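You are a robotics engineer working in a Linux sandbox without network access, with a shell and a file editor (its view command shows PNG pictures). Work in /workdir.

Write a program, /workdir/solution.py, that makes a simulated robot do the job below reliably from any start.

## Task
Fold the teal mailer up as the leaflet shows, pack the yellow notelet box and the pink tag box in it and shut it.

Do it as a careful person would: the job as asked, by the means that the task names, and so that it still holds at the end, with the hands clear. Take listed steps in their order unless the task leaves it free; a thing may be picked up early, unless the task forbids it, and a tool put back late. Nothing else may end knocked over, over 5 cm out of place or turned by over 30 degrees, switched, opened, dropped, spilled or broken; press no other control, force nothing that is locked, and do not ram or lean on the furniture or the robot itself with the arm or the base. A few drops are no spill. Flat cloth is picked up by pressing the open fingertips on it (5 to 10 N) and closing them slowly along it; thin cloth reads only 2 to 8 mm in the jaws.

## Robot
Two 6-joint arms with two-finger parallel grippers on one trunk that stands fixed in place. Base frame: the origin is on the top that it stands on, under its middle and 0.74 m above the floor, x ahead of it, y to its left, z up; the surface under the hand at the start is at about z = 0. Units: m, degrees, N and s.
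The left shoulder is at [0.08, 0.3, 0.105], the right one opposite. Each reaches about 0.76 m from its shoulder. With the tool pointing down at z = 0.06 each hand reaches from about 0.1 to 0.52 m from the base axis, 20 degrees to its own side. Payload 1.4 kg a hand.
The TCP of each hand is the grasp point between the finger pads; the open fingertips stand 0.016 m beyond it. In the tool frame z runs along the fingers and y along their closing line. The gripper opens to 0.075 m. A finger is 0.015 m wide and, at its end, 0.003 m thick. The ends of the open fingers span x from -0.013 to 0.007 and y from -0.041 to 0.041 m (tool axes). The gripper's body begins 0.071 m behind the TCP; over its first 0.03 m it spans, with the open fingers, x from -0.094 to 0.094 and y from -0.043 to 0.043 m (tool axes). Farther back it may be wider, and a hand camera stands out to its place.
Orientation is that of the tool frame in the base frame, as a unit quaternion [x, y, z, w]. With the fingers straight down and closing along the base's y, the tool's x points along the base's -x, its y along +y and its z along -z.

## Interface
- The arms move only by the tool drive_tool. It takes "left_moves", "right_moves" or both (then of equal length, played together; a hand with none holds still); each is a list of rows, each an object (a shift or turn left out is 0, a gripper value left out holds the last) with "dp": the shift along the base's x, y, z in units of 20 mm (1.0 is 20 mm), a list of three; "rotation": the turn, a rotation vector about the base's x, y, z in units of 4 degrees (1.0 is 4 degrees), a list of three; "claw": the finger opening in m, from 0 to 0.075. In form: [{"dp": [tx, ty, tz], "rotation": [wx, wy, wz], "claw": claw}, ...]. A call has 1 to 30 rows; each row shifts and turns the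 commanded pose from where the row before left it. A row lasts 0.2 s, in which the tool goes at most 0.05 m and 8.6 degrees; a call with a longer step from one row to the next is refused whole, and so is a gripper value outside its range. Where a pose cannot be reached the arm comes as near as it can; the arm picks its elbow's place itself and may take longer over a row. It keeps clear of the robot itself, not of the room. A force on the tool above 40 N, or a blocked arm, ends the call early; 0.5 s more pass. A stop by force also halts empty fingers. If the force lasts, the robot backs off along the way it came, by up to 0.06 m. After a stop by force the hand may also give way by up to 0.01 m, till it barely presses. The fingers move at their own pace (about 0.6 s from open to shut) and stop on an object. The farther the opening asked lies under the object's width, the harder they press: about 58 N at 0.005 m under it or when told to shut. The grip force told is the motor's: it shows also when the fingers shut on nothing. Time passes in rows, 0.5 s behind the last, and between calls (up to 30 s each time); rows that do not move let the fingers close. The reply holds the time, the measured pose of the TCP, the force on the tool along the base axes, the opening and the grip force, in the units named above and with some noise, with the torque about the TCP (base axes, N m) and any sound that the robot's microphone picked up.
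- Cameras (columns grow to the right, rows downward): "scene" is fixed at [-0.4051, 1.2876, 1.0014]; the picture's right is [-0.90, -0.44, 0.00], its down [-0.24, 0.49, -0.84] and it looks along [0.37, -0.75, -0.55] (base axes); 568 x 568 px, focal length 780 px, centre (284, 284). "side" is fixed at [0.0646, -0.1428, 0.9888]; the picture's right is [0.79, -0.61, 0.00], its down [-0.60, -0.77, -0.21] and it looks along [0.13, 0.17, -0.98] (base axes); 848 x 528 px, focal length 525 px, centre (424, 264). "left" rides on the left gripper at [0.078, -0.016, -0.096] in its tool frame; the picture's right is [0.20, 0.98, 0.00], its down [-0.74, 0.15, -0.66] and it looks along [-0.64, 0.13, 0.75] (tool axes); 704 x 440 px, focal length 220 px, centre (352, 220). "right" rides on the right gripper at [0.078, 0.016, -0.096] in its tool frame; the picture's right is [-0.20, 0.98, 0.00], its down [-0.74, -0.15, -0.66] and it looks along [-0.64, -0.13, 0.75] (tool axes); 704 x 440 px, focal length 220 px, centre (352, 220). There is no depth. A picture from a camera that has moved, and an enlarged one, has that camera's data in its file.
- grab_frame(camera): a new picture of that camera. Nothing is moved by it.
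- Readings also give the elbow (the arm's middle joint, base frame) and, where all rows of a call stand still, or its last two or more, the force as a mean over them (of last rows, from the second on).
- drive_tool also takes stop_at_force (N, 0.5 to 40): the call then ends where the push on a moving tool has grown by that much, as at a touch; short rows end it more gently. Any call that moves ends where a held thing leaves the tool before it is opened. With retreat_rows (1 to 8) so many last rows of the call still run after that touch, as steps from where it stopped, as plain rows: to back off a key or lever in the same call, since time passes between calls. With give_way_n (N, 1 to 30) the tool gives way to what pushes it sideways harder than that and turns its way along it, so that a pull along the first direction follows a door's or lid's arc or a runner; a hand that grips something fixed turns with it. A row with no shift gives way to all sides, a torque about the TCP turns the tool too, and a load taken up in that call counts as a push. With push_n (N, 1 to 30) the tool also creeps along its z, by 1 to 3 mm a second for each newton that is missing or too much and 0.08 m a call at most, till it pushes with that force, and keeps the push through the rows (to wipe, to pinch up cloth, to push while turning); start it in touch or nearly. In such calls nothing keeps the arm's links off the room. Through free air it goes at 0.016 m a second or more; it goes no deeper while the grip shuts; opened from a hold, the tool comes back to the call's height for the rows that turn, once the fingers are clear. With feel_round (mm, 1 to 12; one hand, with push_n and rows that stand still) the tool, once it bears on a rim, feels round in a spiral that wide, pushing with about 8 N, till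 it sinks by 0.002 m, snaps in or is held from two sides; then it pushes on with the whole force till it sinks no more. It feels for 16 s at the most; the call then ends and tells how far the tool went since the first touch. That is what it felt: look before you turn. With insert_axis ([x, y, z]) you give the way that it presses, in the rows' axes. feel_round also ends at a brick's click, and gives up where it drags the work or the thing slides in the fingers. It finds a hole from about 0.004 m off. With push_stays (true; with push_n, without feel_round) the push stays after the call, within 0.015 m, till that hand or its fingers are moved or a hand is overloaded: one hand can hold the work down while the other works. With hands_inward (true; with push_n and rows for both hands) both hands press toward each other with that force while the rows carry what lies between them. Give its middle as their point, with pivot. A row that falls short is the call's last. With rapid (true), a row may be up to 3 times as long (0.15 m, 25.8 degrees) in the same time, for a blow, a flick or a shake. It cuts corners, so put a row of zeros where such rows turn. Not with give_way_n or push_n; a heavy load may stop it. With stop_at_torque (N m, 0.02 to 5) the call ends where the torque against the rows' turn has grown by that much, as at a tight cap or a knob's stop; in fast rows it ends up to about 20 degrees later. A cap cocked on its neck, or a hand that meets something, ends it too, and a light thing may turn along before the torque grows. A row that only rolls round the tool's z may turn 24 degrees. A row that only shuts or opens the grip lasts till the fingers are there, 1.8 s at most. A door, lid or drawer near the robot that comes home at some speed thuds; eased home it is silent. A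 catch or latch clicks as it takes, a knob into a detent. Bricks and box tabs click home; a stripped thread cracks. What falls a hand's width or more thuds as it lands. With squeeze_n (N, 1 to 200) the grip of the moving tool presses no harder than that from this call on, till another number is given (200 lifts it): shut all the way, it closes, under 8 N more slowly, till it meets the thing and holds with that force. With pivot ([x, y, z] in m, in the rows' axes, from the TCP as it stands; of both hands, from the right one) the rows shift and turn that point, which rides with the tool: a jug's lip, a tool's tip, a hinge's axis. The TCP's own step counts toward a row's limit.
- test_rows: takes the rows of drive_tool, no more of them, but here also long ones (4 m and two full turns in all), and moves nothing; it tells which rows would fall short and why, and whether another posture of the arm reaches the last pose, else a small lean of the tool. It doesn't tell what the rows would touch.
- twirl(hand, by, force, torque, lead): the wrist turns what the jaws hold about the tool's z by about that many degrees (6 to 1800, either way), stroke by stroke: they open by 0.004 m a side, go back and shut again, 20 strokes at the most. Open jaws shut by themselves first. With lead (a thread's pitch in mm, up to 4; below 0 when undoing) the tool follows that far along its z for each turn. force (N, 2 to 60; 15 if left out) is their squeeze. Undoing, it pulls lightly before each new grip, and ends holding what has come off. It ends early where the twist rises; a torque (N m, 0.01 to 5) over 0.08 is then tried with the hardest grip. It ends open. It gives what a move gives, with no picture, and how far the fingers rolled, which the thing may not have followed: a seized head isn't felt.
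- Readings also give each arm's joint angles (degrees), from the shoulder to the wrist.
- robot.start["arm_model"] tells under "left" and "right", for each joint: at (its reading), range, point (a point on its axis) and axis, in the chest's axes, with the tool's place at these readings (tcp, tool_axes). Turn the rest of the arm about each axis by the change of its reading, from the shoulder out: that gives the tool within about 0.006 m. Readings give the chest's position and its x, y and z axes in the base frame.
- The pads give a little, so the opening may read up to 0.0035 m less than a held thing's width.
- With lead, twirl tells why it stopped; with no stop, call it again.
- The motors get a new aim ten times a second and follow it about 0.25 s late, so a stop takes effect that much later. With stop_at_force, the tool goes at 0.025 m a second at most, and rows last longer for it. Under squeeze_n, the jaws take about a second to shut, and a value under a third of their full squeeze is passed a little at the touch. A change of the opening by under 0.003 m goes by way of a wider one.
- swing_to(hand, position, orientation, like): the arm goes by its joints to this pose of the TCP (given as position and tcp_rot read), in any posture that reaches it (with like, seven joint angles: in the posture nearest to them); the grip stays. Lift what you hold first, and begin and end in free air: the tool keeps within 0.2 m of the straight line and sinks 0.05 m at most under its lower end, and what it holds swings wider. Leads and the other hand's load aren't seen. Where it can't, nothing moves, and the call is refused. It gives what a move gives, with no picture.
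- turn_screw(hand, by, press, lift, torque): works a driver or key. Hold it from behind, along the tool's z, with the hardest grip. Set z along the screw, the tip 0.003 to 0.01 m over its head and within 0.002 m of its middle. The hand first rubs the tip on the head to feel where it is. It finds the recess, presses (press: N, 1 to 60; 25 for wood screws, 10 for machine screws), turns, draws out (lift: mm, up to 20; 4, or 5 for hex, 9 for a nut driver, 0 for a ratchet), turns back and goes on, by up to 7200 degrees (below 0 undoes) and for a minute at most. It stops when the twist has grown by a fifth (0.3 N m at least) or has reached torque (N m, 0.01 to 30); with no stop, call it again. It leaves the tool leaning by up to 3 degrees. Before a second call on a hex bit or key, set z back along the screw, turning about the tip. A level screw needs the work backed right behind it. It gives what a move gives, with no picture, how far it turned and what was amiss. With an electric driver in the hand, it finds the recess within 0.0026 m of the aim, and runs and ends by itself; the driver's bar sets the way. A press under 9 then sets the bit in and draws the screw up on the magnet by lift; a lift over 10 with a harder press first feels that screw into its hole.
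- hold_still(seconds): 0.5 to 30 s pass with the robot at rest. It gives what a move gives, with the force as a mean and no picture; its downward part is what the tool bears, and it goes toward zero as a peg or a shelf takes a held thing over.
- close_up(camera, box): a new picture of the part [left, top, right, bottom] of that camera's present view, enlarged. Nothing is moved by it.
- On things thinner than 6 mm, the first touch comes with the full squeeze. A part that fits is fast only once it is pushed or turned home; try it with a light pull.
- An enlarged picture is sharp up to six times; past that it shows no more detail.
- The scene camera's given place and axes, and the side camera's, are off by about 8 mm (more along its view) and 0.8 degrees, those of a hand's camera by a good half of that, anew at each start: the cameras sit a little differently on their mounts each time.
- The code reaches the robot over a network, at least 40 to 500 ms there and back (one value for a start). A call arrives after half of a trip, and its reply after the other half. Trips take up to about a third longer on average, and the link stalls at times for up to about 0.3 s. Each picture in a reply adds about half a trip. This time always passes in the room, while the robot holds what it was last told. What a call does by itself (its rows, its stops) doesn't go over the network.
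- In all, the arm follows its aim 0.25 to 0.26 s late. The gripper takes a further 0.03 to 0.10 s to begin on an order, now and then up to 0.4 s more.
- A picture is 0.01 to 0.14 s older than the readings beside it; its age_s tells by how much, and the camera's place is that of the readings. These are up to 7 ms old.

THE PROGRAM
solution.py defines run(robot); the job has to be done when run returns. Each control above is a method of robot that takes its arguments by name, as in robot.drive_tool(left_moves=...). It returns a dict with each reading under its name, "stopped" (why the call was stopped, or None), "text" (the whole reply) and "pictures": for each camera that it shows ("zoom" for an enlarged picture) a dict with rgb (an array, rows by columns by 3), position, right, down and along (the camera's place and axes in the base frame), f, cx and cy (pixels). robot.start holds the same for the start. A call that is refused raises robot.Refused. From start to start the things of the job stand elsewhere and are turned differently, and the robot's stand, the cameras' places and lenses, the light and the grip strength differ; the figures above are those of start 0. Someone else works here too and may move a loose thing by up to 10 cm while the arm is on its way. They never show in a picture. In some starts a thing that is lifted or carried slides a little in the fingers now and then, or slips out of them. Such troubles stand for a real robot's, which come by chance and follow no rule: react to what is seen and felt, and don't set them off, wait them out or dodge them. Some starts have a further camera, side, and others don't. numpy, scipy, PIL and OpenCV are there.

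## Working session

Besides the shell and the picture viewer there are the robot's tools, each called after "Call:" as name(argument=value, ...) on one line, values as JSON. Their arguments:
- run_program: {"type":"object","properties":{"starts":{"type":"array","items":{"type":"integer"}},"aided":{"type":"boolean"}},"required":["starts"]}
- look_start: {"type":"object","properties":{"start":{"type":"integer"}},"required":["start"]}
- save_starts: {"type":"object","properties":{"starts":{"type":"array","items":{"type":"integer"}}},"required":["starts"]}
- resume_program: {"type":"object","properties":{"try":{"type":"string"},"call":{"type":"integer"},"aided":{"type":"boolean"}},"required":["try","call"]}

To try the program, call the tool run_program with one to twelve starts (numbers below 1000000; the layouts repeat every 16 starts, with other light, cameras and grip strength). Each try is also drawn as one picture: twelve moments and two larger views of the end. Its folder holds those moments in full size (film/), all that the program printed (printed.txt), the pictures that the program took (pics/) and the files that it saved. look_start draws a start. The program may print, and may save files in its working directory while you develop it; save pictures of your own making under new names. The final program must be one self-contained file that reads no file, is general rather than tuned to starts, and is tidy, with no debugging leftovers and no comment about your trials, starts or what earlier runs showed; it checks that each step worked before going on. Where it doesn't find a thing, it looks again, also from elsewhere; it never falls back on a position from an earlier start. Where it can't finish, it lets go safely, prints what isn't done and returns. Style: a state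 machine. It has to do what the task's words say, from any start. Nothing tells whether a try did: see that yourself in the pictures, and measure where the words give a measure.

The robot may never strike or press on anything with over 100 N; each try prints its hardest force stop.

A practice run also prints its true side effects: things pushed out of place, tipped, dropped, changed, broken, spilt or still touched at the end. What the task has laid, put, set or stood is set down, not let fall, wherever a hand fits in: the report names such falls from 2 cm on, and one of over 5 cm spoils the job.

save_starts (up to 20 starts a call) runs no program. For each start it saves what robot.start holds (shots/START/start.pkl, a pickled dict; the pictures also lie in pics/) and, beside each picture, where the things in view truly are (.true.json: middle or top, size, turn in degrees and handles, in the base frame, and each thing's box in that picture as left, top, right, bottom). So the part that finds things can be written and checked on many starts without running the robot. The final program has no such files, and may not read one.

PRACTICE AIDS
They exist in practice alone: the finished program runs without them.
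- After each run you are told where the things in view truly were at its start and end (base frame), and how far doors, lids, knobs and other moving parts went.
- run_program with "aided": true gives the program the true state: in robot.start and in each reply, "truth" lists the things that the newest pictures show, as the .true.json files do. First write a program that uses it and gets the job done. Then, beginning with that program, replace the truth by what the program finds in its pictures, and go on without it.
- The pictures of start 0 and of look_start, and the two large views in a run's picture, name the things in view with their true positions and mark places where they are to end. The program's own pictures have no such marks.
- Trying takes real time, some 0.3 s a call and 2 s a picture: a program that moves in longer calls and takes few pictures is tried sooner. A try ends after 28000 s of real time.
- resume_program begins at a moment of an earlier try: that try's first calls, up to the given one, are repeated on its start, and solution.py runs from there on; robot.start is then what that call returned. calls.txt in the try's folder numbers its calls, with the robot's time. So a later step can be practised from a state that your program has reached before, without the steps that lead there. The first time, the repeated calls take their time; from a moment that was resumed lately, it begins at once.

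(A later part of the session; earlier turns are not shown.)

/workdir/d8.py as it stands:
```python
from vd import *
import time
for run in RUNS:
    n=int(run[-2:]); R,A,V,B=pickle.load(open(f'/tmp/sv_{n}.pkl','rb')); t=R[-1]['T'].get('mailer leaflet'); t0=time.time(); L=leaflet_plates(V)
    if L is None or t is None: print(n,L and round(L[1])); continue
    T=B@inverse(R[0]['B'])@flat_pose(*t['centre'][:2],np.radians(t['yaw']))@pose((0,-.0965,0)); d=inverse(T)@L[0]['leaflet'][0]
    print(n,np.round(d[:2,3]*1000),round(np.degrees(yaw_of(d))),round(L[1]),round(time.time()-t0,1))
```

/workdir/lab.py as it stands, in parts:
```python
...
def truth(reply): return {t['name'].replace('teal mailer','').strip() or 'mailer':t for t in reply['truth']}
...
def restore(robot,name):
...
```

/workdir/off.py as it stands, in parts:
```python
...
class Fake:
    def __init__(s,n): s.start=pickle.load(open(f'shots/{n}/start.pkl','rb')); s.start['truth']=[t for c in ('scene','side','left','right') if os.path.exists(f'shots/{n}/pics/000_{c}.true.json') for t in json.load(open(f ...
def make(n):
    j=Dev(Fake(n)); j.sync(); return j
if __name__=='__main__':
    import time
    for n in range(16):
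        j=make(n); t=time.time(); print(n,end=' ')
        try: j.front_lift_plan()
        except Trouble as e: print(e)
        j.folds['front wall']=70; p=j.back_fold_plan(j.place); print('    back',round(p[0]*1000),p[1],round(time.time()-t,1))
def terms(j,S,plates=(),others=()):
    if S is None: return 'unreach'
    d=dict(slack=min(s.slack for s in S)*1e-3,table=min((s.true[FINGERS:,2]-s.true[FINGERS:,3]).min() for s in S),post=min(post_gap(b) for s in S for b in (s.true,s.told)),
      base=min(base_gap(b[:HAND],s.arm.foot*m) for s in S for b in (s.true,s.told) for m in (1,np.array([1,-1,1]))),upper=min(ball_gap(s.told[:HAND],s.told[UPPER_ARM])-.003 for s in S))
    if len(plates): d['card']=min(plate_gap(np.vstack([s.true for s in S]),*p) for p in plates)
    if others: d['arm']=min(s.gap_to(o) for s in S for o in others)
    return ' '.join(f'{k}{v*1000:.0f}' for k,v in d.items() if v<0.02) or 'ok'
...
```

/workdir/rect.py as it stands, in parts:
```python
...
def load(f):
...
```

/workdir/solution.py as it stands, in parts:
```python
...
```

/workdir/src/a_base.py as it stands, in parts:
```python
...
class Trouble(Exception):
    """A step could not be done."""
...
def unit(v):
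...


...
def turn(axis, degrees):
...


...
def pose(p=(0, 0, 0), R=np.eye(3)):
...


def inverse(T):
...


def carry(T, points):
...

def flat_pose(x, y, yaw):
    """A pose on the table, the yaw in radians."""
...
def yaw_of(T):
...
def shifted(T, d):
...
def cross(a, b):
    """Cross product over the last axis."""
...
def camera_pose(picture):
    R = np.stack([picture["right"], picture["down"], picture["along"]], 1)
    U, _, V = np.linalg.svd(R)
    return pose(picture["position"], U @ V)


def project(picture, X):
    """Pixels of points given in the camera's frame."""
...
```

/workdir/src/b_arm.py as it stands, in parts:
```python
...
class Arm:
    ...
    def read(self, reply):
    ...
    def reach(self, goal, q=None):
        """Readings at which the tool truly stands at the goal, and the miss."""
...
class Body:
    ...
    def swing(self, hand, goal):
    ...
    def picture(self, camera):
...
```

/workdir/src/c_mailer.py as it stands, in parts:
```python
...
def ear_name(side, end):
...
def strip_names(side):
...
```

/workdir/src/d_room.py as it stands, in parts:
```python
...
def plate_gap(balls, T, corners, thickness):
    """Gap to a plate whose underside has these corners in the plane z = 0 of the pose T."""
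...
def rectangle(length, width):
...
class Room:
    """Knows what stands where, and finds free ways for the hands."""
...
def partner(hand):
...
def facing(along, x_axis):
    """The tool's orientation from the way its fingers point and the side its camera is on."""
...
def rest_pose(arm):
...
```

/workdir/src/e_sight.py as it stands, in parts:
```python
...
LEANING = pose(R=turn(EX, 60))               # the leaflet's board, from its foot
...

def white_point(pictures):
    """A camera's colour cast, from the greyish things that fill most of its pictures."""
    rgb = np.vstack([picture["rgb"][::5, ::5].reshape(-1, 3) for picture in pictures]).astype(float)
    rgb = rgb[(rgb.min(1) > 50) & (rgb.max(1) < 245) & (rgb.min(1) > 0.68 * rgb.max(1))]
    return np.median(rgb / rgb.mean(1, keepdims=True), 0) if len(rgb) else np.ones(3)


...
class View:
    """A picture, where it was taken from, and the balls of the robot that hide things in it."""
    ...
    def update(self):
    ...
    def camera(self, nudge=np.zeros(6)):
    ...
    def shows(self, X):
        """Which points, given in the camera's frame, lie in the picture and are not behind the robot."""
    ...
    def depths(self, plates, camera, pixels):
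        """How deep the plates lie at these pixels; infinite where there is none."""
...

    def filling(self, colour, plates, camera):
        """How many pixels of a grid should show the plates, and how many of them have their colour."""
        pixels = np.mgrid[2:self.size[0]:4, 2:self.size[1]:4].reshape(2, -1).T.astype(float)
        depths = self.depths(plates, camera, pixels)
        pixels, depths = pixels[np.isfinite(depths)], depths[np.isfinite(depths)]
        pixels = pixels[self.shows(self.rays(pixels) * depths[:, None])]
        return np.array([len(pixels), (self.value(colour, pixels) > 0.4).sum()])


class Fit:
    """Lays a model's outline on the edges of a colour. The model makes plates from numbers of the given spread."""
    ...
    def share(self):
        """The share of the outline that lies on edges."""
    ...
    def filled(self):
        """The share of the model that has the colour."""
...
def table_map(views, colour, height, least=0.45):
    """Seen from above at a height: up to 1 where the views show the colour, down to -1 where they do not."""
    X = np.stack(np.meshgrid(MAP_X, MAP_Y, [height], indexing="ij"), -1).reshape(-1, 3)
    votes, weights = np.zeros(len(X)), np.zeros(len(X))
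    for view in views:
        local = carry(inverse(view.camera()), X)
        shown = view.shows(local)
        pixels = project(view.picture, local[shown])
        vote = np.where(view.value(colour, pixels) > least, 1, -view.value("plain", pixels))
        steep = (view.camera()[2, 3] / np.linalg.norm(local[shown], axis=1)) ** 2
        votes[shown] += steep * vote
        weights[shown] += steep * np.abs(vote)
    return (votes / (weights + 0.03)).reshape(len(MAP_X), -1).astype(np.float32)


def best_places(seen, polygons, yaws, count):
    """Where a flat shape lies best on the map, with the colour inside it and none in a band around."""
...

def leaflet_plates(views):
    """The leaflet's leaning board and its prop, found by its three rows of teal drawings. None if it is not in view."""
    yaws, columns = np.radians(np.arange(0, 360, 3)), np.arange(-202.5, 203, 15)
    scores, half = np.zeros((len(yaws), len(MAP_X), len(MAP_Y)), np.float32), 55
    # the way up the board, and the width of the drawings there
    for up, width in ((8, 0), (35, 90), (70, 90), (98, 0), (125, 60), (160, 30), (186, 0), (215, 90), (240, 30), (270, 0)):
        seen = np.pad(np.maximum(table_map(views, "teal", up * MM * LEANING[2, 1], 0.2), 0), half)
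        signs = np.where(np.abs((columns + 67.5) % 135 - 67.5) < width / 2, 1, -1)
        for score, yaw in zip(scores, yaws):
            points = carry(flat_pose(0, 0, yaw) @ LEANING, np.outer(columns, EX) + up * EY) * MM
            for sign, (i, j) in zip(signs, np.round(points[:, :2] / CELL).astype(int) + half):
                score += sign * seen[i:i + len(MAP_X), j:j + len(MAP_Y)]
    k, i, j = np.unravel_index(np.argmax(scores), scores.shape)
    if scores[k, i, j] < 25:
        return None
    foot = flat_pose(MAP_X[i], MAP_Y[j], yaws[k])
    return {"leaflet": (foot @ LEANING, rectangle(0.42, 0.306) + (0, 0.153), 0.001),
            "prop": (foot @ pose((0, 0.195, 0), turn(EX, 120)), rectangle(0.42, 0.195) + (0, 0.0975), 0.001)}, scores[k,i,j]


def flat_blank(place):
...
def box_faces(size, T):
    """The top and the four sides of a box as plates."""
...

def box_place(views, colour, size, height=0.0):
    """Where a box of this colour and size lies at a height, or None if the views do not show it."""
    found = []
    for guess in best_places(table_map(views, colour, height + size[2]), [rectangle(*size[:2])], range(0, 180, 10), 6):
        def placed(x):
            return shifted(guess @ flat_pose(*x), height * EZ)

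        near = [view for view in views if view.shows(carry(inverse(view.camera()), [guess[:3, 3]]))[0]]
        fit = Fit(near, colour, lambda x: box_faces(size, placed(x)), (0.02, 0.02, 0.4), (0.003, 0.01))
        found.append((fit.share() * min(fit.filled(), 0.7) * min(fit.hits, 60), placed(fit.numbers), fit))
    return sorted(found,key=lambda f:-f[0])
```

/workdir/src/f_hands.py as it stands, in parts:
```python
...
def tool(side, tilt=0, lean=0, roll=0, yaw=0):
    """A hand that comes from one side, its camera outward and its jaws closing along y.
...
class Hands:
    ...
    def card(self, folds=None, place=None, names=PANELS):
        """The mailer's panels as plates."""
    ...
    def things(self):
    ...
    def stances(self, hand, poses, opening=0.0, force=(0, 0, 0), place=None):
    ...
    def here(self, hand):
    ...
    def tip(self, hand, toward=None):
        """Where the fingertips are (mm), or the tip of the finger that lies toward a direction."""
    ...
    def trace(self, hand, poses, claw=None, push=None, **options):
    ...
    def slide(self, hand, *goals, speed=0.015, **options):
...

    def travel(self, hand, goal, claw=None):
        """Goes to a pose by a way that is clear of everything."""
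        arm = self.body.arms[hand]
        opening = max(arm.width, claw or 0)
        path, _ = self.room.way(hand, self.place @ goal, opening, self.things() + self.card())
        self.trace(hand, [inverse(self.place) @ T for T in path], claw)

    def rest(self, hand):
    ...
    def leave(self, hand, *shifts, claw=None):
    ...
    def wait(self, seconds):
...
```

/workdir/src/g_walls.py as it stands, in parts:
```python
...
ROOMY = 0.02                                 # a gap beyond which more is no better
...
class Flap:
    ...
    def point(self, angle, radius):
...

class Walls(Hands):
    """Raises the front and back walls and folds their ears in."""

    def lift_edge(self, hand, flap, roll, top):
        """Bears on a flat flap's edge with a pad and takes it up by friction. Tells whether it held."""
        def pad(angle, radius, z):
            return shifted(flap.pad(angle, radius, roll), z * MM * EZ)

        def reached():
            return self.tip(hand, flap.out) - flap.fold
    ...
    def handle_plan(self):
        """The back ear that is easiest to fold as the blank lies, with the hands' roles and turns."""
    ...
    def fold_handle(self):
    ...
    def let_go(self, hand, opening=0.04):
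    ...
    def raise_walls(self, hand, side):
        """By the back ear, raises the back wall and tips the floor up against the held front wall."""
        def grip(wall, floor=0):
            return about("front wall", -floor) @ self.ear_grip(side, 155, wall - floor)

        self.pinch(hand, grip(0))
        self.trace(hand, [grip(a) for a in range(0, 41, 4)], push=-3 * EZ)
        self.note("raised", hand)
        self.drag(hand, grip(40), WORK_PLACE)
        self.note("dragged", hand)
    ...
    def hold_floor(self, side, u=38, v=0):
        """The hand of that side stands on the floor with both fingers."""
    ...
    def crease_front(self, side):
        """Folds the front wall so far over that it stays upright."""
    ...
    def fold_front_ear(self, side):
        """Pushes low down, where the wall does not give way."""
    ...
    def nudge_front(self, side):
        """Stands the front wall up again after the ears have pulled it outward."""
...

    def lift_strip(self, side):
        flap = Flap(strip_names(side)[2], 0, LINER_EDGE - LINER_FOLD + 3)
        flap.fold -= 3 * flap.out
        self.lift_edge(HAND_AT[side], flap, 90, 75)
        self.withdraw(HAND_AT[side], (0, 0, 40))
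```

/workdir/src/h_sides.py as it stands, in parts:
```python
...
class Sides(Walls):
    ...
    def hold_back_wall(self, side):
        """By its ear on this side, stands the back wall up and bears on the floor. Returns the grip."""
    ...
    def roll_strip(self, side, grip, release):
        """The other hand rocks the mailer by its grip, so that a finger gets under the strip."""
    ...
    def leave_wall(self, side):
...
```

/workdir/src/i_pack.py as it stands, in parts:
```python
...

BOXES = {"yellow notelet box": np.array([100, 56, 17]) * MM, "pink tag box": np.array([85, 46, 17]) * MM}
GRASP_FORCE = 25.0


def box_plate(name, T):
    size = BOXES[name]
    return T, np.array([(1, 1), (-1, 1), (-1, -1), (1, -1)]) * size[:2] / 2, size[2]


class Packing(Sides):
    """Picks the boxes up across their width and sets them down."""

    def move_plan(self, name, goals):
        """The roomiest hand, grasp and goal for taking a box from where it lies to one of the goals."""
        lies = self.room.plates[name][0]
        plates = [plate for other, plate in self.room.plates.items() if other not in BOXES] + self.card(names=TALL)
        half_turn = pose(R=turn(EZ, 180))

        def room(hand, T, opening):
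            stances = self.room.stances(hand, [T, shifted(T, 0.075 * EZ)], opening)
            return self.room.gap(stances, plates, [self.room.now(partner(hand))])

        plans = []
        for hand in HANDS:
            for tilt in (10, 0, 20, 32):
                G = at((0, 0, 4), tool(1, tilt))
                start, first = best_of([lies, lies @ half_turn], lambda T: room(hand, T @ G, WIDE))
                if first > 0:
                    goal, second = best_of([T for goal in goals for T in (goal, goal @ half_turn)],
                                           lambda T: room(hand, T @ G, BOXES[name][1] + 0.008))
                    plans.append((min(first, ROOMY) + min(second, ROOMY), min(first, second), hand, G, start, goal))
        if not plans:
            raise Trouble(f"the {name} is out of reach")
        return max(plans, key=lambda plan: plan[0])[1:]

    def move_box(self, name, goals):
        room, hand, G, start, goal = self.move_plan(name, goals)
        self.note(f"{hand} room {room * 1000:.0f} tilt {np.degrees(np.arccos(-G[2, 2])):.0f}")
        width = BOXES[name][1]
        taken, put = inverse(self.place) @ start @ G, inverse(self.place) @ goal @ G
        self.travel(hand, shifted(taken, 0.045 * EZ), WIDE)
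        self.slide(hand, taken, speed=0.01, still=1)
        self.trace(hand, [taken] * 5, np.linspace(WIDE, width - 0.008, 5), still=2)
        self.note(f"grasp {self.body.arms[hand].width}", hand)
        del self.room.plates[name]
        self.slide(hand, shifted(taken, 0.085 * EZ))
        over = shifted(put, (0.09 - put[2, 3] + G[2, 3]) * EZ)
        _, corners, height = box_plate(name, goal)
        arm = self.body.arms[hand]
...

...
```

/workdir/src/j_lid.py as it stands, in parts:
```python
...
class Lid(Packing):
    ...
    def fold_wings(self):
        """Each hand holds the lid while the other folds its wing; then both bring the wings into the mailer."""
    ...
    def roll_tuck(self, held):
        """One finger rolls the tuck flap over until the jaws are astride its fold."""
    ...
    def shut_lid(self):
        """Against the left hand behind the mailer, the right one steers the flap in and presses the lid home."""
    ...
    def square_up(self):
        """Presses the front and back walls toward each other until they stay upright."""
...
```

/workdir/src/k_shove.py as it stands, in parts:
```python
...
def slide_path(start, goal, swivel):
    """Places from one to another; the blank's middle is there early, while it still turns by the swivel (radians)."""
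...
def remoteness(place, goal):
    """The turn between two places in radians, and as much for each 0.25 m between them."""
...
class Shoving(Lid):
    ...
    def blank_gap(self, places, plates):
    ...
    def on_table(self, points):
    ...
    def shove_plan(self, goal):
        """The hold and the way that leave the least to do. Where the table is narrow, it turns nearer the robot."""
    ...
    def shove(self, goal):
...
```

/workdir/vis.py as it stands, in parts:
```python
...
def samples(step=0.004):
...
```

```bash
cd /workdir && python - <<'E'
s=open('src/e_sight.py').read()
s=s.replace('''    def filling(self, colour, plates, camera):
        """How many pixels of a grid should show the plates, and how many of them have their colour."""
        pixels = np.mgrid[2:self.size[0]:4, 2:self.size[1]:4].reshape(2, -1).T.astype(float)
''','''    def grid(self):
        return np.mgrid[2:self.size[0]:4, 2:self.size[1]:4].reshape(2, -1).T.astype(float)

    def beside(self, plates):
        """A picture that is 0 on and near the plates and 1 elsewhere."""
        free = np.isinf(self.depths(plates, self.camera(), self.grid())).reshape(len(range(2, self.size[0], 4)), -1)
        return cv2.resize(cv2.erode(free.T.astype(np.float32), np.ones((5, 5))), tuple(self.size.tolist()))

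    def filling(self, colour, plates, camera):
        """How many pixels of a grid should show the plates, and how many of them have their colour."""
        pixels = self.grid()
''')
s=s.replace('''def leaflet_plates(views):''','''def leaflet_plates(views, mailer):''')
s=s.replace('''    # the way up the board, and''','''    for view in views:
        view.layers["drawn"] = view.layers["teal"] * view.beside(mailer)
    # the way up the board, and''')
s=s.replace('''        seen = np.pad(np.maximum(table_map(views, "teal", up * MM * LEANING[2, 1], 0.2), 0), half)
''','''        maps = [table_map([view], "drawn", up * MM * LEANING[2, 1], 0.2) for view in views]
        seen = np.pad(np.max(maps, 0).clip(0), half)
''')
s=s.replace("< 25:","< 5:")
open('src/e_sight.py','w').write(s)
E
sed -i 's/leaflet_plates(V)/leaflet_plates(V,flat_blank(B))/' d8.py; python d8.py | tr '\n' ';'
```

```text
16 [-1. -0.] -2 57 5.0;17 [ 1. -6.] 2 53 5.0;18 [-1. -6.] -1 55 5.2;19 [-6. -7.] -2 55 5.0;20 44;21 30;23 20;24 31;26 [9. 1.] -2 52 4.9;27 [-2. -6.] -2 58 5.0;29 21;30 35;31 36;
```

```bash
cd /workdir && cat > d9.py <<'E'
from vd import *
ims=[]
for n in (20,30):
    R,A,V,B=pickle.load(open(f'/tmp/sv_{n}.pkl','rb')); L=leaflet_plates(V,flat_blank(B)); T=L[0]['leaflet'][0]; print(T[:2,3]*1000,np.degrees(yaw_of(T)))
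    for v in V:
        im=v.picture['rgb'][:,:,::-1].copy(); im[v.layers['drawn']>.2]=(0,0,255); ims.append(cv2.resize(im,None,fx=.5,fy=.5))
cv2.imwrite('v/a.png',np.vstack([np.hstack(ims[k:k+4]) for k in range(0,len(ims),4)]))
E
python d9.py
```

```text
[-180.   45.] 105.00000000000001
[-145.   90.] 93.0
```

View /workdir/v/a.png

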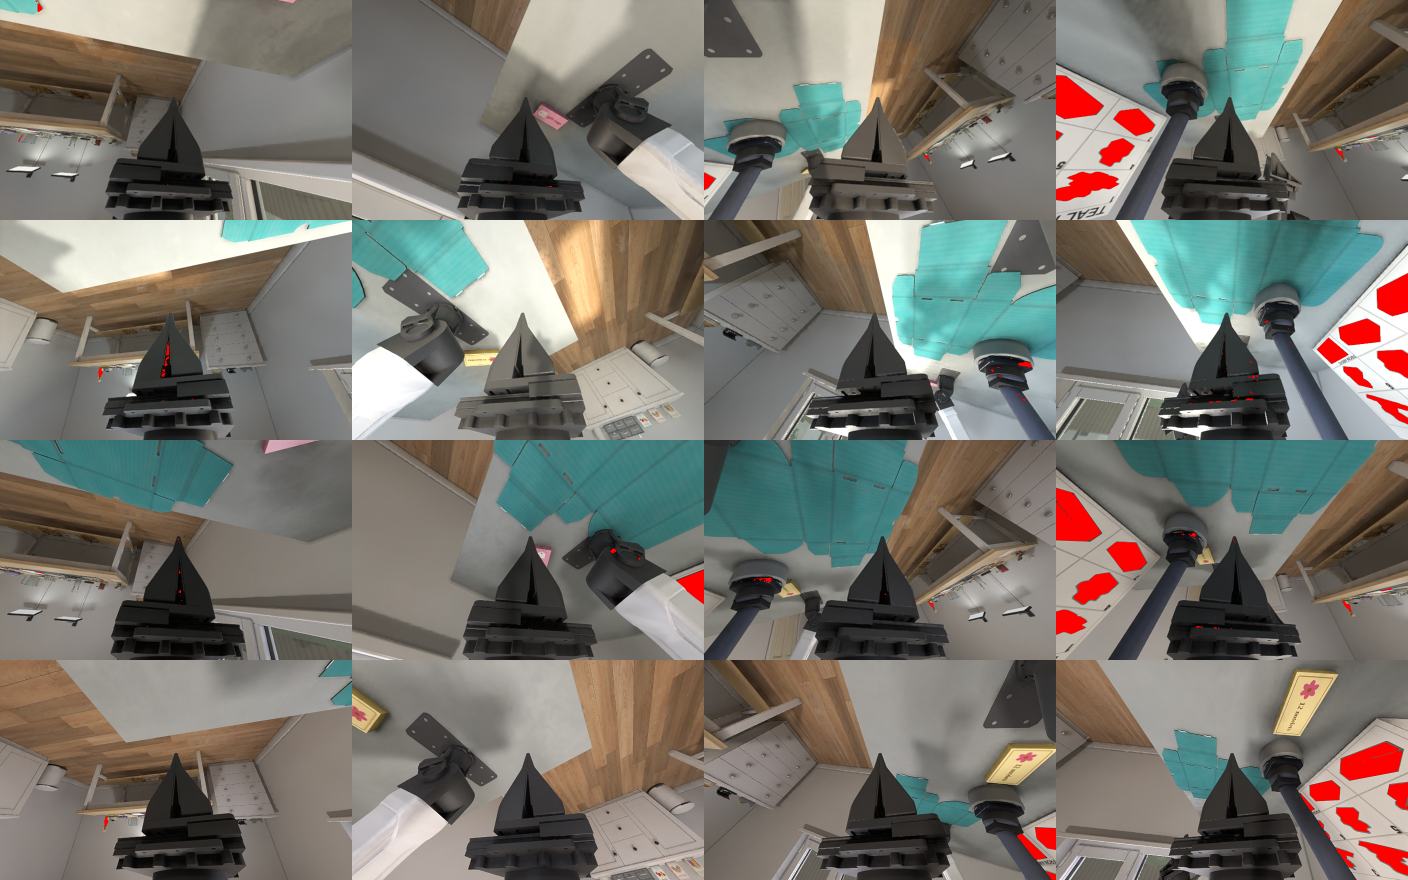

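```bash
cd /workdir && python - <<'E'
s=open('src/e_sight.py').read()
s=s.replace("scores[k, i, j] < 5:\n        return None","scores[k, i, j] < 18:\n        return {}").replace(", 0.001)}, scores[k,i,j]",", 0.001)}").replace("drawings. None if it is not in view.","drawings, if they are in view.")
a=s.index('def box_place(')
s=s[:a]+'''def box_place(views, colour, size, height=0.0, least=8):
    """Where a box of this colour and size lies at a height, or None if the views do not show it well enough."""
    found = [(least, None)]
    for guess in best_places(table_map(views, colour, height + size[2]), [rectangle(*size[:2])], range(0, 180, 10), 6):
        def placed(x):
            return shifted(guess @ flat_pose(*x), height * EZ)

        near = [view for view in views if view.shows(carry(inverse(view.camera()), [placed((0, 0, 0))[:3, 3]]))[0]]
        if near:
            fit = Fit(near, colour, lambda x: box_faces(size, placed(x)), (0.02, 0.02, 0.4), (0.003, 0.01))
            found.append((fit.share() * min(fit.filled() + 0.2, 0.7) * min(fit.hits, 60), placed(fit.numbers)))
    return max(found, key=lambda f: f[0])[1]
'''
open('src/e_sight.py','w').write(s)

s=open('src/f_hands.py').read()
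s=s.replace('''    def travel(self, hand, goal, claw=None):''','''    def travel(self, hand, goal, claw=None, still=0):''')
s=s.replace('''        path, _ = self.room.way(hand, self.place @ goal, opening, self.things() + self.card())
        self.trace(hand, [inverse(self.place) @ T for T in path], claw)''','''        path, room = self.room.way(hand, self.place @ goal, opening, self.things() + self.card())
        if room < 0: self.note(f"travel room {room * 1000:.0f}", hand)
        self.trace(hand, [inverse(self.place) @ T for T in path], claw, still=still)''')
open('src/f_hands.py','w').write(s)
s=open('src/g_walls.py').read()
s=s.replace("class Walls(Hands):","class Walls(Eyes):")
s=s[:s.index("    def lift_strip")].rstrip()+"\n"
open('src/g_walls.py','w').write(s)
s=open('src/i_pack.py').read()
s=s.replace('''BOXES = {"yellow notelet box": np.array([100, 56, 17]) * MM, "pink tag box": np.array([85, 46, 17]) * MM}
GRASP_FORCE = 25.0


def box_plate(name, T):
    size = BOXES[name]
    return T, np.array([(1, 1), (-1, 1), (-1, -1), (1, -1)]) * size[:2] / 2, size[2]


''','')
open('src/i_pack.py','w').write(s)
E
cat > src/f_look.py <<'E'


# ---------------------------------------------------------------- looking

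BOXES = {"yellow notelet box": np.array([100, 56, 17]) * MM, "pink tag box": np.array([85, 46, 17]) * MM}
SURVEY = (0, 0.17, 0.17, 22, 0), (-10, 0.17, 0.15, 10, -100), (20, 0.18, 0.16, 20, 70), (75, 0.2, 0.15, 15, 30)
WIDER_SURVEY = (30, 0.2, 0.22, 40, 0), (-15, 0.18, 0.2, 30, -50), (50, 0.17, 0.16, 15, 100), (0, 0.15, 0.13, 5, -115)
PERCH = 55, 0.22, 0.22, 45, 0


def box_plate(name, T):
    return T, rectangle(*BOXES[name][:2]), BOXES[name][2]


def perch(arm, bearing, radius, height, tilt, roll):
    """A pose high beside the arm's own base. Bearing and roll count toward the other arm."""
    inward = -np.sign(arm.foot[1])
    Z = turn(EZ, inward * bearing)
    return pose(arm.foot + radius * Z @ EX + height * EZ,
                Z @ turn(EY, -tilt) @ turn(EZ, inward * roll) @ facing(-EZ, -EX))


def close_poses(arm, point):
    """Poses of many turns from which the hand's camera sees the table round a point."""
    out = unit(point - arm.foot)
    across = np.cross(EZ, out)
    centre = arm.foot + out * np.clip(np.linalg.norm(point - arm.foot), 0.28, 0.42)
    return [pose(centre + np.array(shift) * MM @ [out, across, EZ],
                 turn(across, -tilt) @ turn(out, lean) @ turn(EZ, roll) @ facing(-EZ, -out))
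            for *shift, tilt, lean, roll in [(-20, 0, 130, 10, 0, 0), (0, 40, 70, 20, -15, 70), (0, 0, 60, 50, 0, 85),
                                             (30, 0, 50, 8, 0, 20), (-40, 0, 60, 15, 25, 0), (0, -40, 70, 20, 15, -70),
                                             (0, 0, 60, 50, 0, -85), (20, 0, 90, 15, -25, -20)]]


class Eyes(Hands):
    """Finds the things in pictures, and keeps track of the mailer."""

    def __init__(self, robot):
        super().__init__(robot)
        self.samples = {camera: [picture] for camera, picture in robot.start["pictures"].items()}
        self.corrections = {camera: np.eye(4) for camera in self.samples if camera not in HANDS}

    def view(self, camera, picture=None):
        if picture is None:
            picture = self.body.picture(camera)
            self.samples[camera] = (self.samples[camera] + [picture])[:9]
        balls = np.vstack([self.room.now(hand).true for hand in HANDS])
        return View(picture, white_point(self.samples[camera]), balls, self.body.arms.get(camera),
                    self.corrections.get(camera, np.eye(4)))

    def enlarged(self, camera, half=0.26):
        """A fixed camera's view of the mailer."""
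        whole = self.samples[camera][0]
        X = carry(inverse(camera_pose(whole) @ self.corrections[camera]) @ self.place, (0, 0.04, 0.04))
        size, half = whole["rgb"].shape[1::-1], whole["f"] * half / X[2]
        centre = np.clip(project(whole, X), half / 2, np.subtract(size, half / 2))
        box = np.clip([centre - half, centre + half], 0, size).astype(int).ravel().tolist()
        return self.view(camera, self.robot.close_up(camera=camera, box=box)["pictures"]["zoom"])

    def views_from(self, hand, poses):
        """The hand's views from those of the poses that are clear of everything."""
        views, plates = [], self.things() + self.card()
        for T in poses:
            if self.room.gap(self.room.stances(hand, [T], 0), plates, [self.room.now(partner(hand))]) > 0.012:
                self.travel(hand, inverse(self.place) @ T, 0.0, still=1)
                views.append(self.view(hand))
        return views

    def look_round(self, perches, near=None):
        """Each hand's views from these perches, and from close over a point."""
        views = []
        for hand, arm in self.body.arms.items():
            poses = [perch(arm, *numbers) for numbers in perches] + ([] if near is None else close_poses(arm, near))
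            views += self.views_from(hand, poses)
            self.rest(hand)
        return views

    def calibrate(self, views, place):
        """Sets the arms and the mailer's place by views of the flat blank. Tells how many fit for each hand."""
        arms = list(self.body.arms.values())
        self.place, good = calibrate(arms, views, place)
        return [sum(view.arm is arm for view in good) for arm in arms]

    def aim_fixed_cameras(self):
        """Finds, by the flat blank, how the fixed cameras truly sit."""
        for camera in list(self.corrections):
            for view in (self.view, self.enlarged):
                fit = Fit([view(camera)], "teal", lambda _: flat_blank(self.place), [], (0.01, 0.016))
                if fit.hits > 60 and fit.share() > 0.5:
                    self.corrections[camera] = inverse(camera_pose(fit.views[0].picture)) @ fit.cameras[0]
                self.note(f"{camera} {fit.hits}/{fit.wanted}")

    def find_blank(self):
        """Looks round for the flat blank. Returns the views."""
        views = []
        for perches in (SURVEY, WIDER_SURVEY):
            views += self.look_round(perches)
            for place in best_places(table_map(views, "teal", CARD * MM), [p.corners for p in PANELS.values()],
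                                     range(0, 360, 5), 3):
                if sum(self.calibrate(views, place)) >= 3:
                    return views
        raise Trouble("the flat mailer is nowhere to be seen")

    def find_boxes(self, names, views):
        """Looks for boxes on the table in the views, and then from elsewhere."""
        for perches in (None, SURVEY, WIDER_SURVEY):
            if perches:
                views = views + self.look_round(perches) + [self.view(camera) for camera in self.corrections]
            places = {name: box_place(views, name.split()[0], BOXES[name], least=14) for name in names}
            self.room.plates.update({name: box_plate(name, T) for name, T in places.items() if T is not None})
            names = [name for name in names if places[name] is None]
            if not names:
                return
        raise Trouble(f"the {names[0]} is nowhere to be seen")

    def mailer_views(self, hands=HANDS):
        views = [self.enlarged(camera) for camera in self.corrections]
        for hand in hands:
            views += self.views_from(hand, [perch(self.body.arms[hand], *PERCH)])
        for hand in hands:
            self.rest(hand)
        return views

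    def look(self, hands=HANDS):
        """Measures the mailer's place."""
        views = self.mailer_views(hands)
        fit = Fit(views, "teal", lambda x: self.card(place=self.place @ flat_pose(*x)), (0.02, 0.02, 0.15),
                  reaches=(40, 30, 20, 14, 9, 6, 4, 3))
        self.place = self.place @ flat_pose(*fit.numbers)
        self.note(f"look {fit.hits}/{fit.wanted}")
        return fit.share() > 0.6
E
python - <<'E'
s=open('/workdir/src/i_pack.py').read()
a=s.index("    def move_box(")
s=s[:a]+'''    def sight_box(self, name, goals):
        """Brings a hand over a box and sees that it still lies there. Returns the plan for moving it."""
        for attempt in range(4):
            _, hand, G, start, _ = self.move_plan(name, goals)
            self.rest(partner(hand))
            self.travel(hand, inverse(self.place) @ shifted(start @ G, 0.075 * EZ), WIDE, still=1)
            lies = box_place([self.view(hand)], name.split()[0], BOXES[name], least=14)
            if lies is None:
                self.find_boxes([name], self.views_from(hand, close_poses(self.body.arms[hand], start[:3, 3])[::3]))
            else:
                self.room.plates[name] = box_plate(name, lies)
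            plan = self.move_plan(name, goals, hand)
            off = gap(start, plan[3]) / np.repeat((0.025, 0.5), 3)
            self.note(f"box seen {lies is not None} off {np.round(gap(start, plan[3])[[0, 1, 5]] * [1000, 1000, 57])}")
            if plan[1] == hand and np.abs(off).max() < 1 and (lies is not None or attempt):
                return plan
        raise Trouble(f"the {name} does not stay in sight")

    def carry_box(self, name, hand, G, start, goal):
        arm, width = self.body.arms[hand], BOXES[name][1]
        taken, put = inverse(self.place) @ start @ G, inverse(self.place) @ goal @ G
        self.travel(hand, shifted(taken, 0.045 * EZ), WIDE)
        self.slide(hand, taken, speed=0.01, still=1)
        self.trace(hand, [taken] * 5, np.linspace(WIDE, width - 0.008, 5), still=2)
        self.note(f"grasp {arm.width}", hand)
        if abs(arm.width + 0.002 - width) > 0.005:
            raise Trouble(f"the {hand} hand missed the {name}")
        del self.room.plates[name]
        arm.needs = width - 0.0065
        self.slide(hand, shifted(taken, 0.03 * EZ))
        _, corners, height = box_plate(name, goal)
        arm.load = np.c_[carry(inverse(G), np.c_[0.85 * corners, [height / 2] * 4]), [0.6 * height] * 4]
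        self.travel(hand, shifted(put, (0.09 - goal[2, 3] if goal[2, 3] else 0.03) * EZ))
        self.note(f"over {arm.width}", hand)
        self.slide(hand, shifted(put, 0.012 * EZ), speed=0.012)
        self.trace(hand, [shifted(put, z * MM * EZ) for z in (9, 6, 3, 1, -1, -2)], still=1)
        self.note("down", hand)
        self.room.plates[name] = box_plate(name, goal)

    def move_box(self, name, goals):
        """Takes a box to one of the goals. If it is missed or slips out, it is sought and taken again."""
        for _ in range(4):
            room, hand, G, start, goal = self.sight_box(name, goals)
            self.note(f"{hand} room {room * 1000:.0f} tilt {np.degrees(np.arccos(-G[2, 2])):.0f}")
            try:
                self.carry_box(name, hand, G, start, goal)
                return
            except Trouble as trouble:
                print(trouble)
            finally:
                self.body.arms[hand].load = Arm.load
                self.leave(hand, (0, 0, max(10, 70 - self.tip(hand)[2])), claw=BOXES[name][1] + 0.009)
            self.find_boxes([name], [])
        raise Trouble(f"the {name} could not be moved")

    def pack(self, name):
        height = CARD * MM + sum(size[2] for size in list(BOXES.values())[:list(BOXES).index(name)])
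        self.move_box(name, [self.place @ pose((0, 0.001, height))])
'''
s=s.replace('''    def move_plan(self, name, goals):
        """The roomiest hand, grasp and goal for taking a box from where it lies to one of the goals."""''','''    def move_plan(self, name, goals, rather=None):
        """The roomiest hand, grasp and goal for taking a box from where it lies to one of the goals."""''')
s=s.replace('''            return self.room.gap(stances, plates, [self.room.now(partner(hand))])
''','''            return self.room.gap(stances, plates, self.room.stances(partner(hand), [resting[partner(hand)]], 0))
''')
s=s.replace('''        half_turn = pose(R=turn(EZ, 180))
''','''        half_turn = pose(R=turn(EZ, 180))
        resting = {hand: rest_pose(arm) for hand, arm in self.body.arms.items()}
''')
s=s.replace('''                    plans.append((min(first, ROOMY) + min(second, ROOMY), min(first, second), hand, G, start, goal))''','''                    worth = min(first, ROOMY) + min(second, ROOMY) + 0.005 * (hand == rather)
                    plans += [(worth, min(first, second), hand, G, start, goal)] * int(second > 0)''')
open('/workdir/src/i_pack.py','w').write(s)
E
cat > src/l_job.py <<'E'


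# ---------------------------------------------------------------- the job

class Job(Shoving):
    """A state machine: each state does one step, sees how it went and returns the state to go on with."""

    def survey(self):
        for hand, arm in self.body.arms.items():
            self.body.swing(hand, perch(arm, *SURVEY[0]))
        views = self.find_blank()
        self.note("found")
        self.room.plates.update(leaflet_plates(views, self.card()))
        self.find_boxes(BOXES, views)
        known = dict(self.room.plates)
        views += self.look_round([], carry(self.place, (0, 0.03, 0)))
        self.note(f"calibrated {self.calibrate(views, self.place)}")
        self.aim_fixed_cameras()
        self.room.plates.update(leaflet_plates(views, self.card()))
        self.find_boxes(BOXES, views)
        self.choose_place()
        return self.clear

    def choose_place(self):
        """Takes the table to reach as far as the things on it, and finds room ahead for the flat blank."""
        points = [carry(T, np.c_[corners, np.zeros(len(corners))]) for T, corners, _ in self.card() + self.things()]
        points = np.vstack(points + [[(0, -0.4, 0), (0.1, 0.4, 0)]])[:, :2]
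        self.table = points.min(0), points.max(0) + 0.008
        fixed = [plate for name, plate in self.room.plates.items() if name not in BOXES]
        for x in np.arange(min(0.18, self.table[1][0] - 0.125), 0.09, -0.01):
            self.goal = flat_pose(x, 0, -np.pi / 2)
            if self.blank_gap([self.goal], fixed) > 0.012:
                break
        self.note(f"goal {x:.3f} table {np.round(self.table, 2).tolist()} {list(self.room.plates)}")

    def in_the_way(self, name, T):
        places = slide_path(self.place, self.goal, yaw_of(inverse(self.place) @ self.goal))
        gaps = [self.blank_gap(part, [box_plate(name, T)]) for part in (places[:1], places)]
        return gaps[1] < min(0.012, gaps[0] - 0.002) or np.linalg.norm(T[:3, 3] - carry(self.goal, MIDDLE)) < 0.31

    def clear(self):
        """Sets aside a box that lies where the blank has to go."""
        for name in BOXES:
            if self.in_the_way(name, self.room.plates[name][0]):
                others = [plate for other, plate in self.room.plates.items() if other != name] + self.card()
                spots = [flat_pose(x, side * y, 0) for x in (0.24, 0.28, 0.2) for y in (0.36, 0.33) for side in SIDES]
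                self.move_box(name, [T for T in spots if self.on_table(T[:3, 3] + 0.03 * EX) and
                                     not self.in_the_way(name, T) and
                                     min(plate_gap(np.r_[T[:3, 3], 0.065][None], *plate) for plate in others) > 0])
        return self.bring

    def bring(self):
        """Slides the flat blank until it lies square ahead, its lid away from the robot."""
        for count in range(8):
            if remoteness(self.place, self.goal) < 0.2:
                break
            try:
                self.shove(self.goal)
            except Trouble as trouble:
                print(trouble)
            for hand in HANDS:
                self.rest(hand)
            if not self.look():
                self.find_blank()
        else:
            raise Trouble("the flat mailer could not be brought within reach")
        views = self.look_round([PERCH, SURVEY[0], SURVEY[2]], carry(self.place, (0, 0.03, 0)))
        self.note(f"calibrated {self.calibrate(views, self.place)}")
        self.aim_fixed_cameras()
        return self.first_ear

    def first_ear(self):
        self.handle = self.fold_handle()
        self.look()
        return self.walls

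    def walls(self):
        self.raise_walls(*self.handle)
        self.look()
        return self.front

    def front(self):
        self.hold_floor(-1, 10, 25)
        self.crease_front(1)
        self.look(["right"])
        self.fold_front_ear(1)
        self.rest("right")
        self.leave("left")
        self.look()
        self.hold_floor(1)
        self.fold_front_ear(-1)
        self.nudge_front(-1)
        self.rest("left")
        self.leave("right")
        self.look()
        return self.sides

    def sides(self):
        self.roll_strip(1, self.hold_back_wall(-1), lambda: self.let_go("left", 0.02))
        self.look(["left"])
        self.roll_strip(-1, self.here("right"), lambda: self.leave_wall(1))
        self.leave_wall(-1)
        self.look()
        return self.fill

    def fill(self):
        for name in BOXES:
            self.pack(name)
        for name in BOXES:
            del self.room.plates[name]
        self.look()
        return self.shut

    def shut(self):
        self.roll_tuck(self.fold_wings())
        self.shut_lid()
        for hand in HANDS:
            self.rest(hand)
        self.look()
        return self.finish

    def finish(self):
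        self.square_up()
        self.look()
        return None
E
cat > job.py <<'E'
from lab import *
class Dev(Job):
    TRUTH=True; G=np.eye(4); nrec=0
    def __init__(s,robot,state=None):
        s.T={}; s.last={}
        if state is None: super().__init__(robot)
        else:
            S=pickle.load(open(state if state.startswith('/') else f'/workdir/runs/{state}','rb')); b,S=restore(robot,S)
            s.robot=robot; s.body=b; s.room=Room(b); s.room.plates=S['plates']; s.__dict__.update(S['own'])
        take=s.body.take
        def spy(r):
            odd={k:v for k,v in r.items() if not k.startswith(('left','right','chest')) and k not in ('clock','text','stopped','pictures','truth','stops so far')}
            if odd: print('   ',f"{r['clock']:.0f}s",str(odd)[:150])
            return take(r)
        s.body.take=spy
        s.grab(robot.start)
    def grab(s,reply):
        if 'truth' not in reply: return
        T=truth(reply); s.T.update(T); s.seen=set(T)
        if 'mailer' in T:
            m=T['mailer']; y0=np.radians(m['yaw']); s.tilt=m['tilt']; y=y0
            P=[(PANELS[k].pivot[:2],T[k]['pivot'][:2]) for k in ('front wall','back wall','left outer wall','right outer wall') if k in T]+[((0,0),m['centre'][:2])]
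            if len(P)>2 and m['tilt']<2:
                a,c=np.array(P).transpose(1,0,2); a0=a-a.mean(0); c0=c-c.mean(0)
                y=np.arctan2((a0[:,0]*c0[:,1]-a0[:,1]*c0[:,0]).sum(),(a0*c0).sum()); y=y0+np.clip((y-y0+np.pi)%(2*np.pi)-np.pi,-.009,.009)
            s.Bt=flat_pose(*m['centre'][:2],y)
    def true_folds(s): return {k:v['now'] for k,v in s.T.items() if 'now' in v}
    def calibrate(s,views,place):
        n=super().calibrate(views,place)
        if s.T: s.grab(s.body.reply); s.G=s.place@inverse(s.Bt)
        return n
    def snap(s,half=0.16,p=(0,0,0.04),cam=None):
        cam=cam or ('side' if 'side' in s.samples else 'scene'); c=s.samples[cam][0]; X=carry(inverse(camera_pose(c)),carry(s.place,p)); u,v=project(c,X); h=c['f']*half/X[2]; H,W=c['rgb'].shape[:2]
        r=s.robot.close_up(camera=cam,box=[max(0,int(u-h*1.2)),max(0,int(v-h)),min(W,int(u+h*1.2)),min(H,int(v+h))]); s.grab(r)
    def enlarged(s,*a,**k):
        class R:
            def close_up(_,**kw): r=robot.close_up(**kw); s.grab(r); return r
        robot,s.robot=s.robot,R()
        try: return super().enlarged(*a,**k)
        finally: s.robot=robot
    def mailer_views(s,*a,**k):
        V=super().mailer_views(*a,**k); s.grab(s.body.reply); s.nrec+=1
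        if s.T:
            import inspect; W=[]
            for v in V: w=dict(v.__dict__); w.pop('layers'); w['hand']=v.arm and v.arm.hand; w.pop('arm'); W.append(w)
            cams=[w['hand'] or min(s.corrections,key=lambda c:np.abs(np.subtract(s.samples[c][0]['position'],w['picture']['position'])).sum()) for w in W]
            pickle.dump(dict(views=W,cams=cams,whites=[white_point(s.samples[c]) for c in cams],tag=[f.function for f in inspect.stack() if f.filename.endswith('l_job.py')][:1],true=s.G@s.Bt,tf=s.true_folds(),place=s.place,folds=dict(s.folds),plates=s.room.plates),open(f'look{s.nrec:02d}.pkl','wb'))
        return V
    def look(s,*a,**k):
        flat=not any(s.folds.values()) and max(map(abs,s.true_folds().values()),default=0)<8
        if flat or not s.TRUTH: return super().look(*a,**k)
        s.mailer_views(*a); s.note('look',fresh=False); s.sync(); return True
    def sync(s): s.place=s.G@s.Bt; s.folds.update(s.true_folds())
    QUIET=()
    def note(s,t,h=None,fresh=True):
        if t.startswith(s.QUIET): return
        if not s.T: return print(f"{s.body.reply['clock']:.0f}s",t)
        if fresh: s.grab(s.body.reply)
        d=inverse(s.place)@s.G@s.Bt
        f={short(k):round(v) for k,v in s.true_folds().items()}
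        f={k:v for k,v in f.items() if abs(s.last.get(k,0)-v)>2}; s.last.update(f)
        print(f"{s.body.reply['clock']:.0f}s",t,'|',' '.join(f'{k}{v}' for k,v in f.items()),f'B {d[0,3]*1000:.0f},{d[1,3]*1000:.0f},{np.degrees(yaw_of(d)):.0f}'+(f' tilt{s.tilt}' if s.tilt else ''),*(('t%.0f,%.0f,%.0f'%tuple(s.tip(h)),) if h else ()))
    def keep(s,name='state.pkl'):
        s.body.fixed=None; s.wait(0.5); keep(s.body,name,plates=s.room.plates,own={k:v for k,v in s.__dict__.items() if k not in ('robot','body','room') and not callable(v)}); print('kept',name,s.body.reply['clock'])
    def go(s,state,until=None):
        "runs states, log to a file"
        import traceback
        out=sys.stdout; sys.stdout=open('log.txt','a',buffering=1); state=getattr(s,state)
        try:
            while state and state.__name__!=until:
                name=state.__name__; state=state()
                if state: s.keep(state.__name__+'.pkl')
        except Exception as e: traceback.print_exc(file=sys.stdout); print(name,'FAILED',repr(e)[:200],file=out)
        finally: sys.stdout=out
def short(k): return ''.join(w[0] for w in k.split())+('t' if k.endswith('top') else 'g' if k.endswith('wing') else '')
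E
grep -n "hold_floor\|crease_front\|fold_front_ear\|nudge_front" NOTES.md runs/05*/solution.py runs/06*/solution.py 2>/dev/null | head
```

```text
runs/050_start6/solution.py:4:  j.look(); j.fold_front_ear(1); j.leave('right'); j.leave('left'); j.look()
runs/050_start6/solution.py:5:  j.hold_floor(1); j.fold_front_ear(-1); j.look('ears'); j.nudge_front(-1); j.leave('left'); j.leave('right'); j.look(); j.keep('s4.pkl')
```

```bash
cd /workdir && python - <<'E'
s=open('src/l_job.py').read()
s=s.replace('''        self.fold_front_ear(1)
        self.rest("right")''','''        self.fold_front_ear(1)
        self.leave("right")''').replace('''        self.nudge_front(-1)
        self.rest("left")''','''        self.nudge_front(-1)
        self.leave("left")''').replace("        known = dict(self.room.plates)\n","")
s=s.replace('''    def clear(self):
        """Sets aside a box that lies where the blank has to go."""
        for name in BOXES:
            if self.in_the_way(name, self.room.plates[name][0]):
                others = [plate for other, plate in self.room.plates.items() if other != name] + self.card()
                spots = [flat_pose(x, side * y, 0) for x in (0.24, 0.28, 0.2) for y in (0.36, 0.33) for side in SIDES]
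                self.move_box(name, [T for T in spots if self.on_table(T[:3, 3] + 0.03 * EX) and
                                     not self.in_the_way(name, T) and
                                     min(plate_gap(np.r_[T[:3, 3], 0.065][None], *plate) for plate in others) > 0])
''','''    def free_spots(self, name):
        others = [plate for other, plate in self.room.plates.items() if other != name] + self.card()
        spots = [flat_pose(x, side * y, 0) for x in (0.26, 0.22) for y in (0.34, 0.37) for side in SIDES]
        return [T for T in spots if self.on_table(T[:3, 3] + 0.03 * EX) and not self.in_the_way(name, T) and
                min(plate_gap(np.r_[T[:3, 3], 0.065][None], *plate) for plate in others) > 0]

    def clear(self):
        """Sets aside a box that lies where the blank has to go."""
        for name in BOXES:
            if self.in_the_way(name, self.room.plates[name][0]):
                self.move_box(name, self.free_spots(name))
''')
open('src/l_job.py','w').write(s)
s=open('off.py').read()
a=s.index('def make(n):'); b=s.index('def terms(')
s=s[:a]+'''def make(n):
    j=Dev(Fake(n)); j.sync(); j.note=lambda *a,**k:None
    for b in BOXES:
        if b in j.T: t=j.T[b]; j.room.plates[b]=box_plate(b,flat_pose(*t['centre'][:2],np.radians(t['yaw'])))
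    if 'mailer leaflet' in j.T:
        t=j.T['mailer leaflet']; foot=flat_pose(*t['centre'][:2],np.radians(t['yaw']))@pose((0,-.0965,0))
        j.room.plates.update({"leaflet": (foot @ LEANING, rectangle(0.42, 0.306) + (0, 0.153), 0.001),"prop": (foot @ pose((0, 0.195, 0), turn(EX, 120)), rectangle(0.42, 0.195) + (0, 0.0975), 0.001)})
    for a in j.body.arms.values(): a.q=a.aim=a.reach(rest_pose(a))[0]; a.width=0
    return j
'''+s[b:]
open('off.py','w').write(s)
E
cat > d2.py <<'E'
from off import *
import time
BUILT={'front wall':90,'back wall':88,'lid':5,**{ear_name(s,e):90 for s in SIDES for e in ENDS},**{n:a for s in SIDES for n,a in zip(strip_names(s),(90,81,98))}}
for n in [int(a) for a in sys.argv[1:]]:
  try:
    j=make(n); t=time.time(); j.choose_place(); goal=j.goal
    print(n,'x',round(goal[0,3],2),'table',np.round(j.table[1][0],2),len(j.room.plates),end=' ')
    for b in BOXES:
        if j.in_the_way(b,j.room.plates[b][0]):
            S=j.free_spots(b); print('park',b[0],len(S),end=' '); room,hand,G,st,g=j.move_plan(b,S); print(hand[0],round(room*1000),np.round(g[:2,3],2).tolist(),end=' '); j.room.plates[b]=box_plate(b,g)
    for k in range(6):
        if remoteness(j.place,goal)<.2: break
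        nooks,seats,places=j.shove_plan(goal)
        j.place=places[-1]; print('|',np.round(j.place[:2,3]*1000).astype(int),round(np.degrees(yaw_of(j.place))),end=' ')
    p=j.handle_plan(); print('handle',round(p[0]*1000),p[1],end=' ')
    j.place=WORK_PLACE; j.folds.update(BUILT)
    for b in BOXES: room,hand,G,st,g=j.move_plan(b,[j.place@pose((0,0,.003))]); print('pack',hand[0],round(room*1000),end=' ')
    print(round(time.time()-t))
  except Trouble as e: print(e)
E
(python d2.py 0 1 2 3 4 5 6 7 > /tmp/a.txt 2>&1 &  python d2.py 8 9 10 11 12 13 14 15 > /tmp/b.txt 2>&1; wait); cat /tmp/a.txt /tmp/b.txt
```

```text
0 x 0.18 table 0.73 4 park p 4 r 21 [0.26, -0.37] | [180   0] -90 handle 20 ('left', -1, 90) the yellow notelet box is out of reach
1 x 0.15 table 0.66 4 park p 4 r 21 [0.26, -0.37] | [150   0] -90 handle 20 ('left', -1, 90) the yellow notelet box is out of reach
2 x 0.18 table 0.45 2 park p 5 r 21 [0.26, -0.37] | [180   0] -90 handle 20 ('left', -1, 90) the yellow notelet box is out of reach
3 x 0.13 table 0.69 4 park y 5 the yellow notelet box is out of reach
4 x 0.16 table 0.28 2 | [175 -41] 71 | [133 -54] -1 | [144 -53] -10 the hands find no hold on the flat mailer
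5 x 0.18 table 0.38 2 park y 4 r 10 [0.26, -0.37] | [218  52] -163 | [180   0] -90 handle 20 ('left', -1, 90) the yellow notelet box is out of reach
6 x 0.16 table 0.7 4 | [160   0] -90 handle 20 ('left', -1, 90) the yellow notelet box is out of reach
7 x 0.18 table 0.39 2 park p 5 r 3 [0.26, -0.37] | [208 -48] -28 | [180   0] -90 handle 20 ('left', -1, 90) the yellow notelet box is out of reach
8 x 0.18 table 0.34 2 park p 4 l 21 [0.26, 0.37] | [178   0] 146 | [169  48] -152 | [180   0] -90 handle 20 ('left', -1, 90) the yellow notelet box is out of reach
9 x 0.18 table 0.45 2 park p 4 l 21 [0.26, 0.37] | [218 -52] -17 | [180   0] -90 handle 20 ('left', -1, 90) the yellow notelet box is out of reach
10 x 0.1 table 0.83 4 park y 4 l 3 [0.26, 0.37] | [ 385 -231] -10 the hands find no hold on the flat mailer
11 x 0.11 table 0.69 4 park y 5 l 22 [0.26, 0.37] | [70  0] -90 handle 20 ('left', -1, 90) the yellow notelet box is out of reach
12 x 0.15 table 0.71 4 park p 4 r 21 [0.26, -0.37] | [150   0] -90 handle 20 ('left', -1, 90) the yellow notelet box is out of reach
13 x 0.18 table 0.34 2 park y 4 r 22 [0.26, -0.37] | [233  21] 44 | [169 -48] -28 | [180   0] -90 handle 20 ('left', -1, 90) the yellow notelet box is out of reach
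14 x 0.18 table 0.37 2 park y 4 r 1 [0.26, -0.37] | [249  52] 163 | [202  43] -143 | [180   0] -90 handle 20 ('left', -1, 90) the yellow notelet box is out of reach
15 x 0.18 table 0.34 2 | [241 -54] 7 | [169 -48] -28 | [180   0] -90 handle 20 ('left', -1, 90) the yellow notelet box is out of reach
```

```bash
cd /workdir && grep -h "room" runs/05[5-9]*/printed.txt runs/06[0-6]*/printed.txt | head -5; cat > d3.py <<'E'
from off import *
BUILT={'front wall':90,'back wall':88,'lid':5,**{ear_name(s,e):90 for s in SIDES for e in ENDS},**{n:a for s in SIDES for n,a in zip(strip_names(s),(90,81,98))}}
j=make(0); j.place=WORK_PLACE; j.folds.update(BUILT)
for tilt in (0,10,20,32):
  for hand,side in (('left',-1),('right',1)):
    T=j.place@pose((0,0,.003))@at((0,0,4),tool(side,tilt))
    for z in (0,.075): print(hand,tilt,z,terms(j,j.room.stances(hand,[shifted(T,z*EZ)],.064),j.card(names=TALL),[j.room.now(partner(hand))]),end=' | ')
  print()
j=make(3); b='yellow notelet box'; L=j.room.plates[b][0]; print(L[:2,3],np.degrees(yaw_of(L)))
for tilt in (0,10,20,32):
  for f in (0,180):
    T=L@pose(R=turn(EZ,f))@at((0,0,4),tool(1,tilt))
    for z in (0,.075): print(tilt,f,z,terms(j,j.room.stances('left',[shifted(T,z*EZ)],.075)),end=' | ')
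  print()
E
python d3.py
```

```text
464s left room 7 tilt 10 |  B 0,0,-0
492s right room 14 tilt 0 |  B 0,0,-0
left 0 0 card-6 | left 0 0.075 slack12 card-3 | right 0 0 card-6 | right 0 0.075 slack12 card-3 | 
left 10 0 card-20 | left 10 0.075 card-3 | right 10 0 card-12 | right 10 0.075 card-3 | 
left 20 0 card-21 | left 20 0.075 card-4 | right 20 0 card-15 | right 20 0.075 card-4 | 
left 32 0 card-21 | left 32 0.075 card-4 | right 32 0 card-19 | right 32 0.075 card-4 | 
[0.2 0.2] 116.00000000000001
0 0 0 base19 upper-6 | 0 0 0.075 slack16 upper14 | 0 180 0 slack-14 base5 upper-18 | 0 180 0.075 slack-14 base5 upper4 | 
10 0 0 base11 upper-12 | 10 0 0.075 slack20 base13 upper10 | 10 180 0 slack-24 base16 upper-12 | 10 180 0.075 slack-24 base17 upper14 | 
20 0 0 base8 upper-11 | 20 0 0.075 base8 upper5 | 20 180 0 slack-32 upper1 | 20 180 0.075 slack-32 | 
32 0 0 slack18 base-6 upper0 | 32 0 0.075 base8 upper-9 | 32 180 0 slack-40 | 32 180 0.075 slack-40 | 
```

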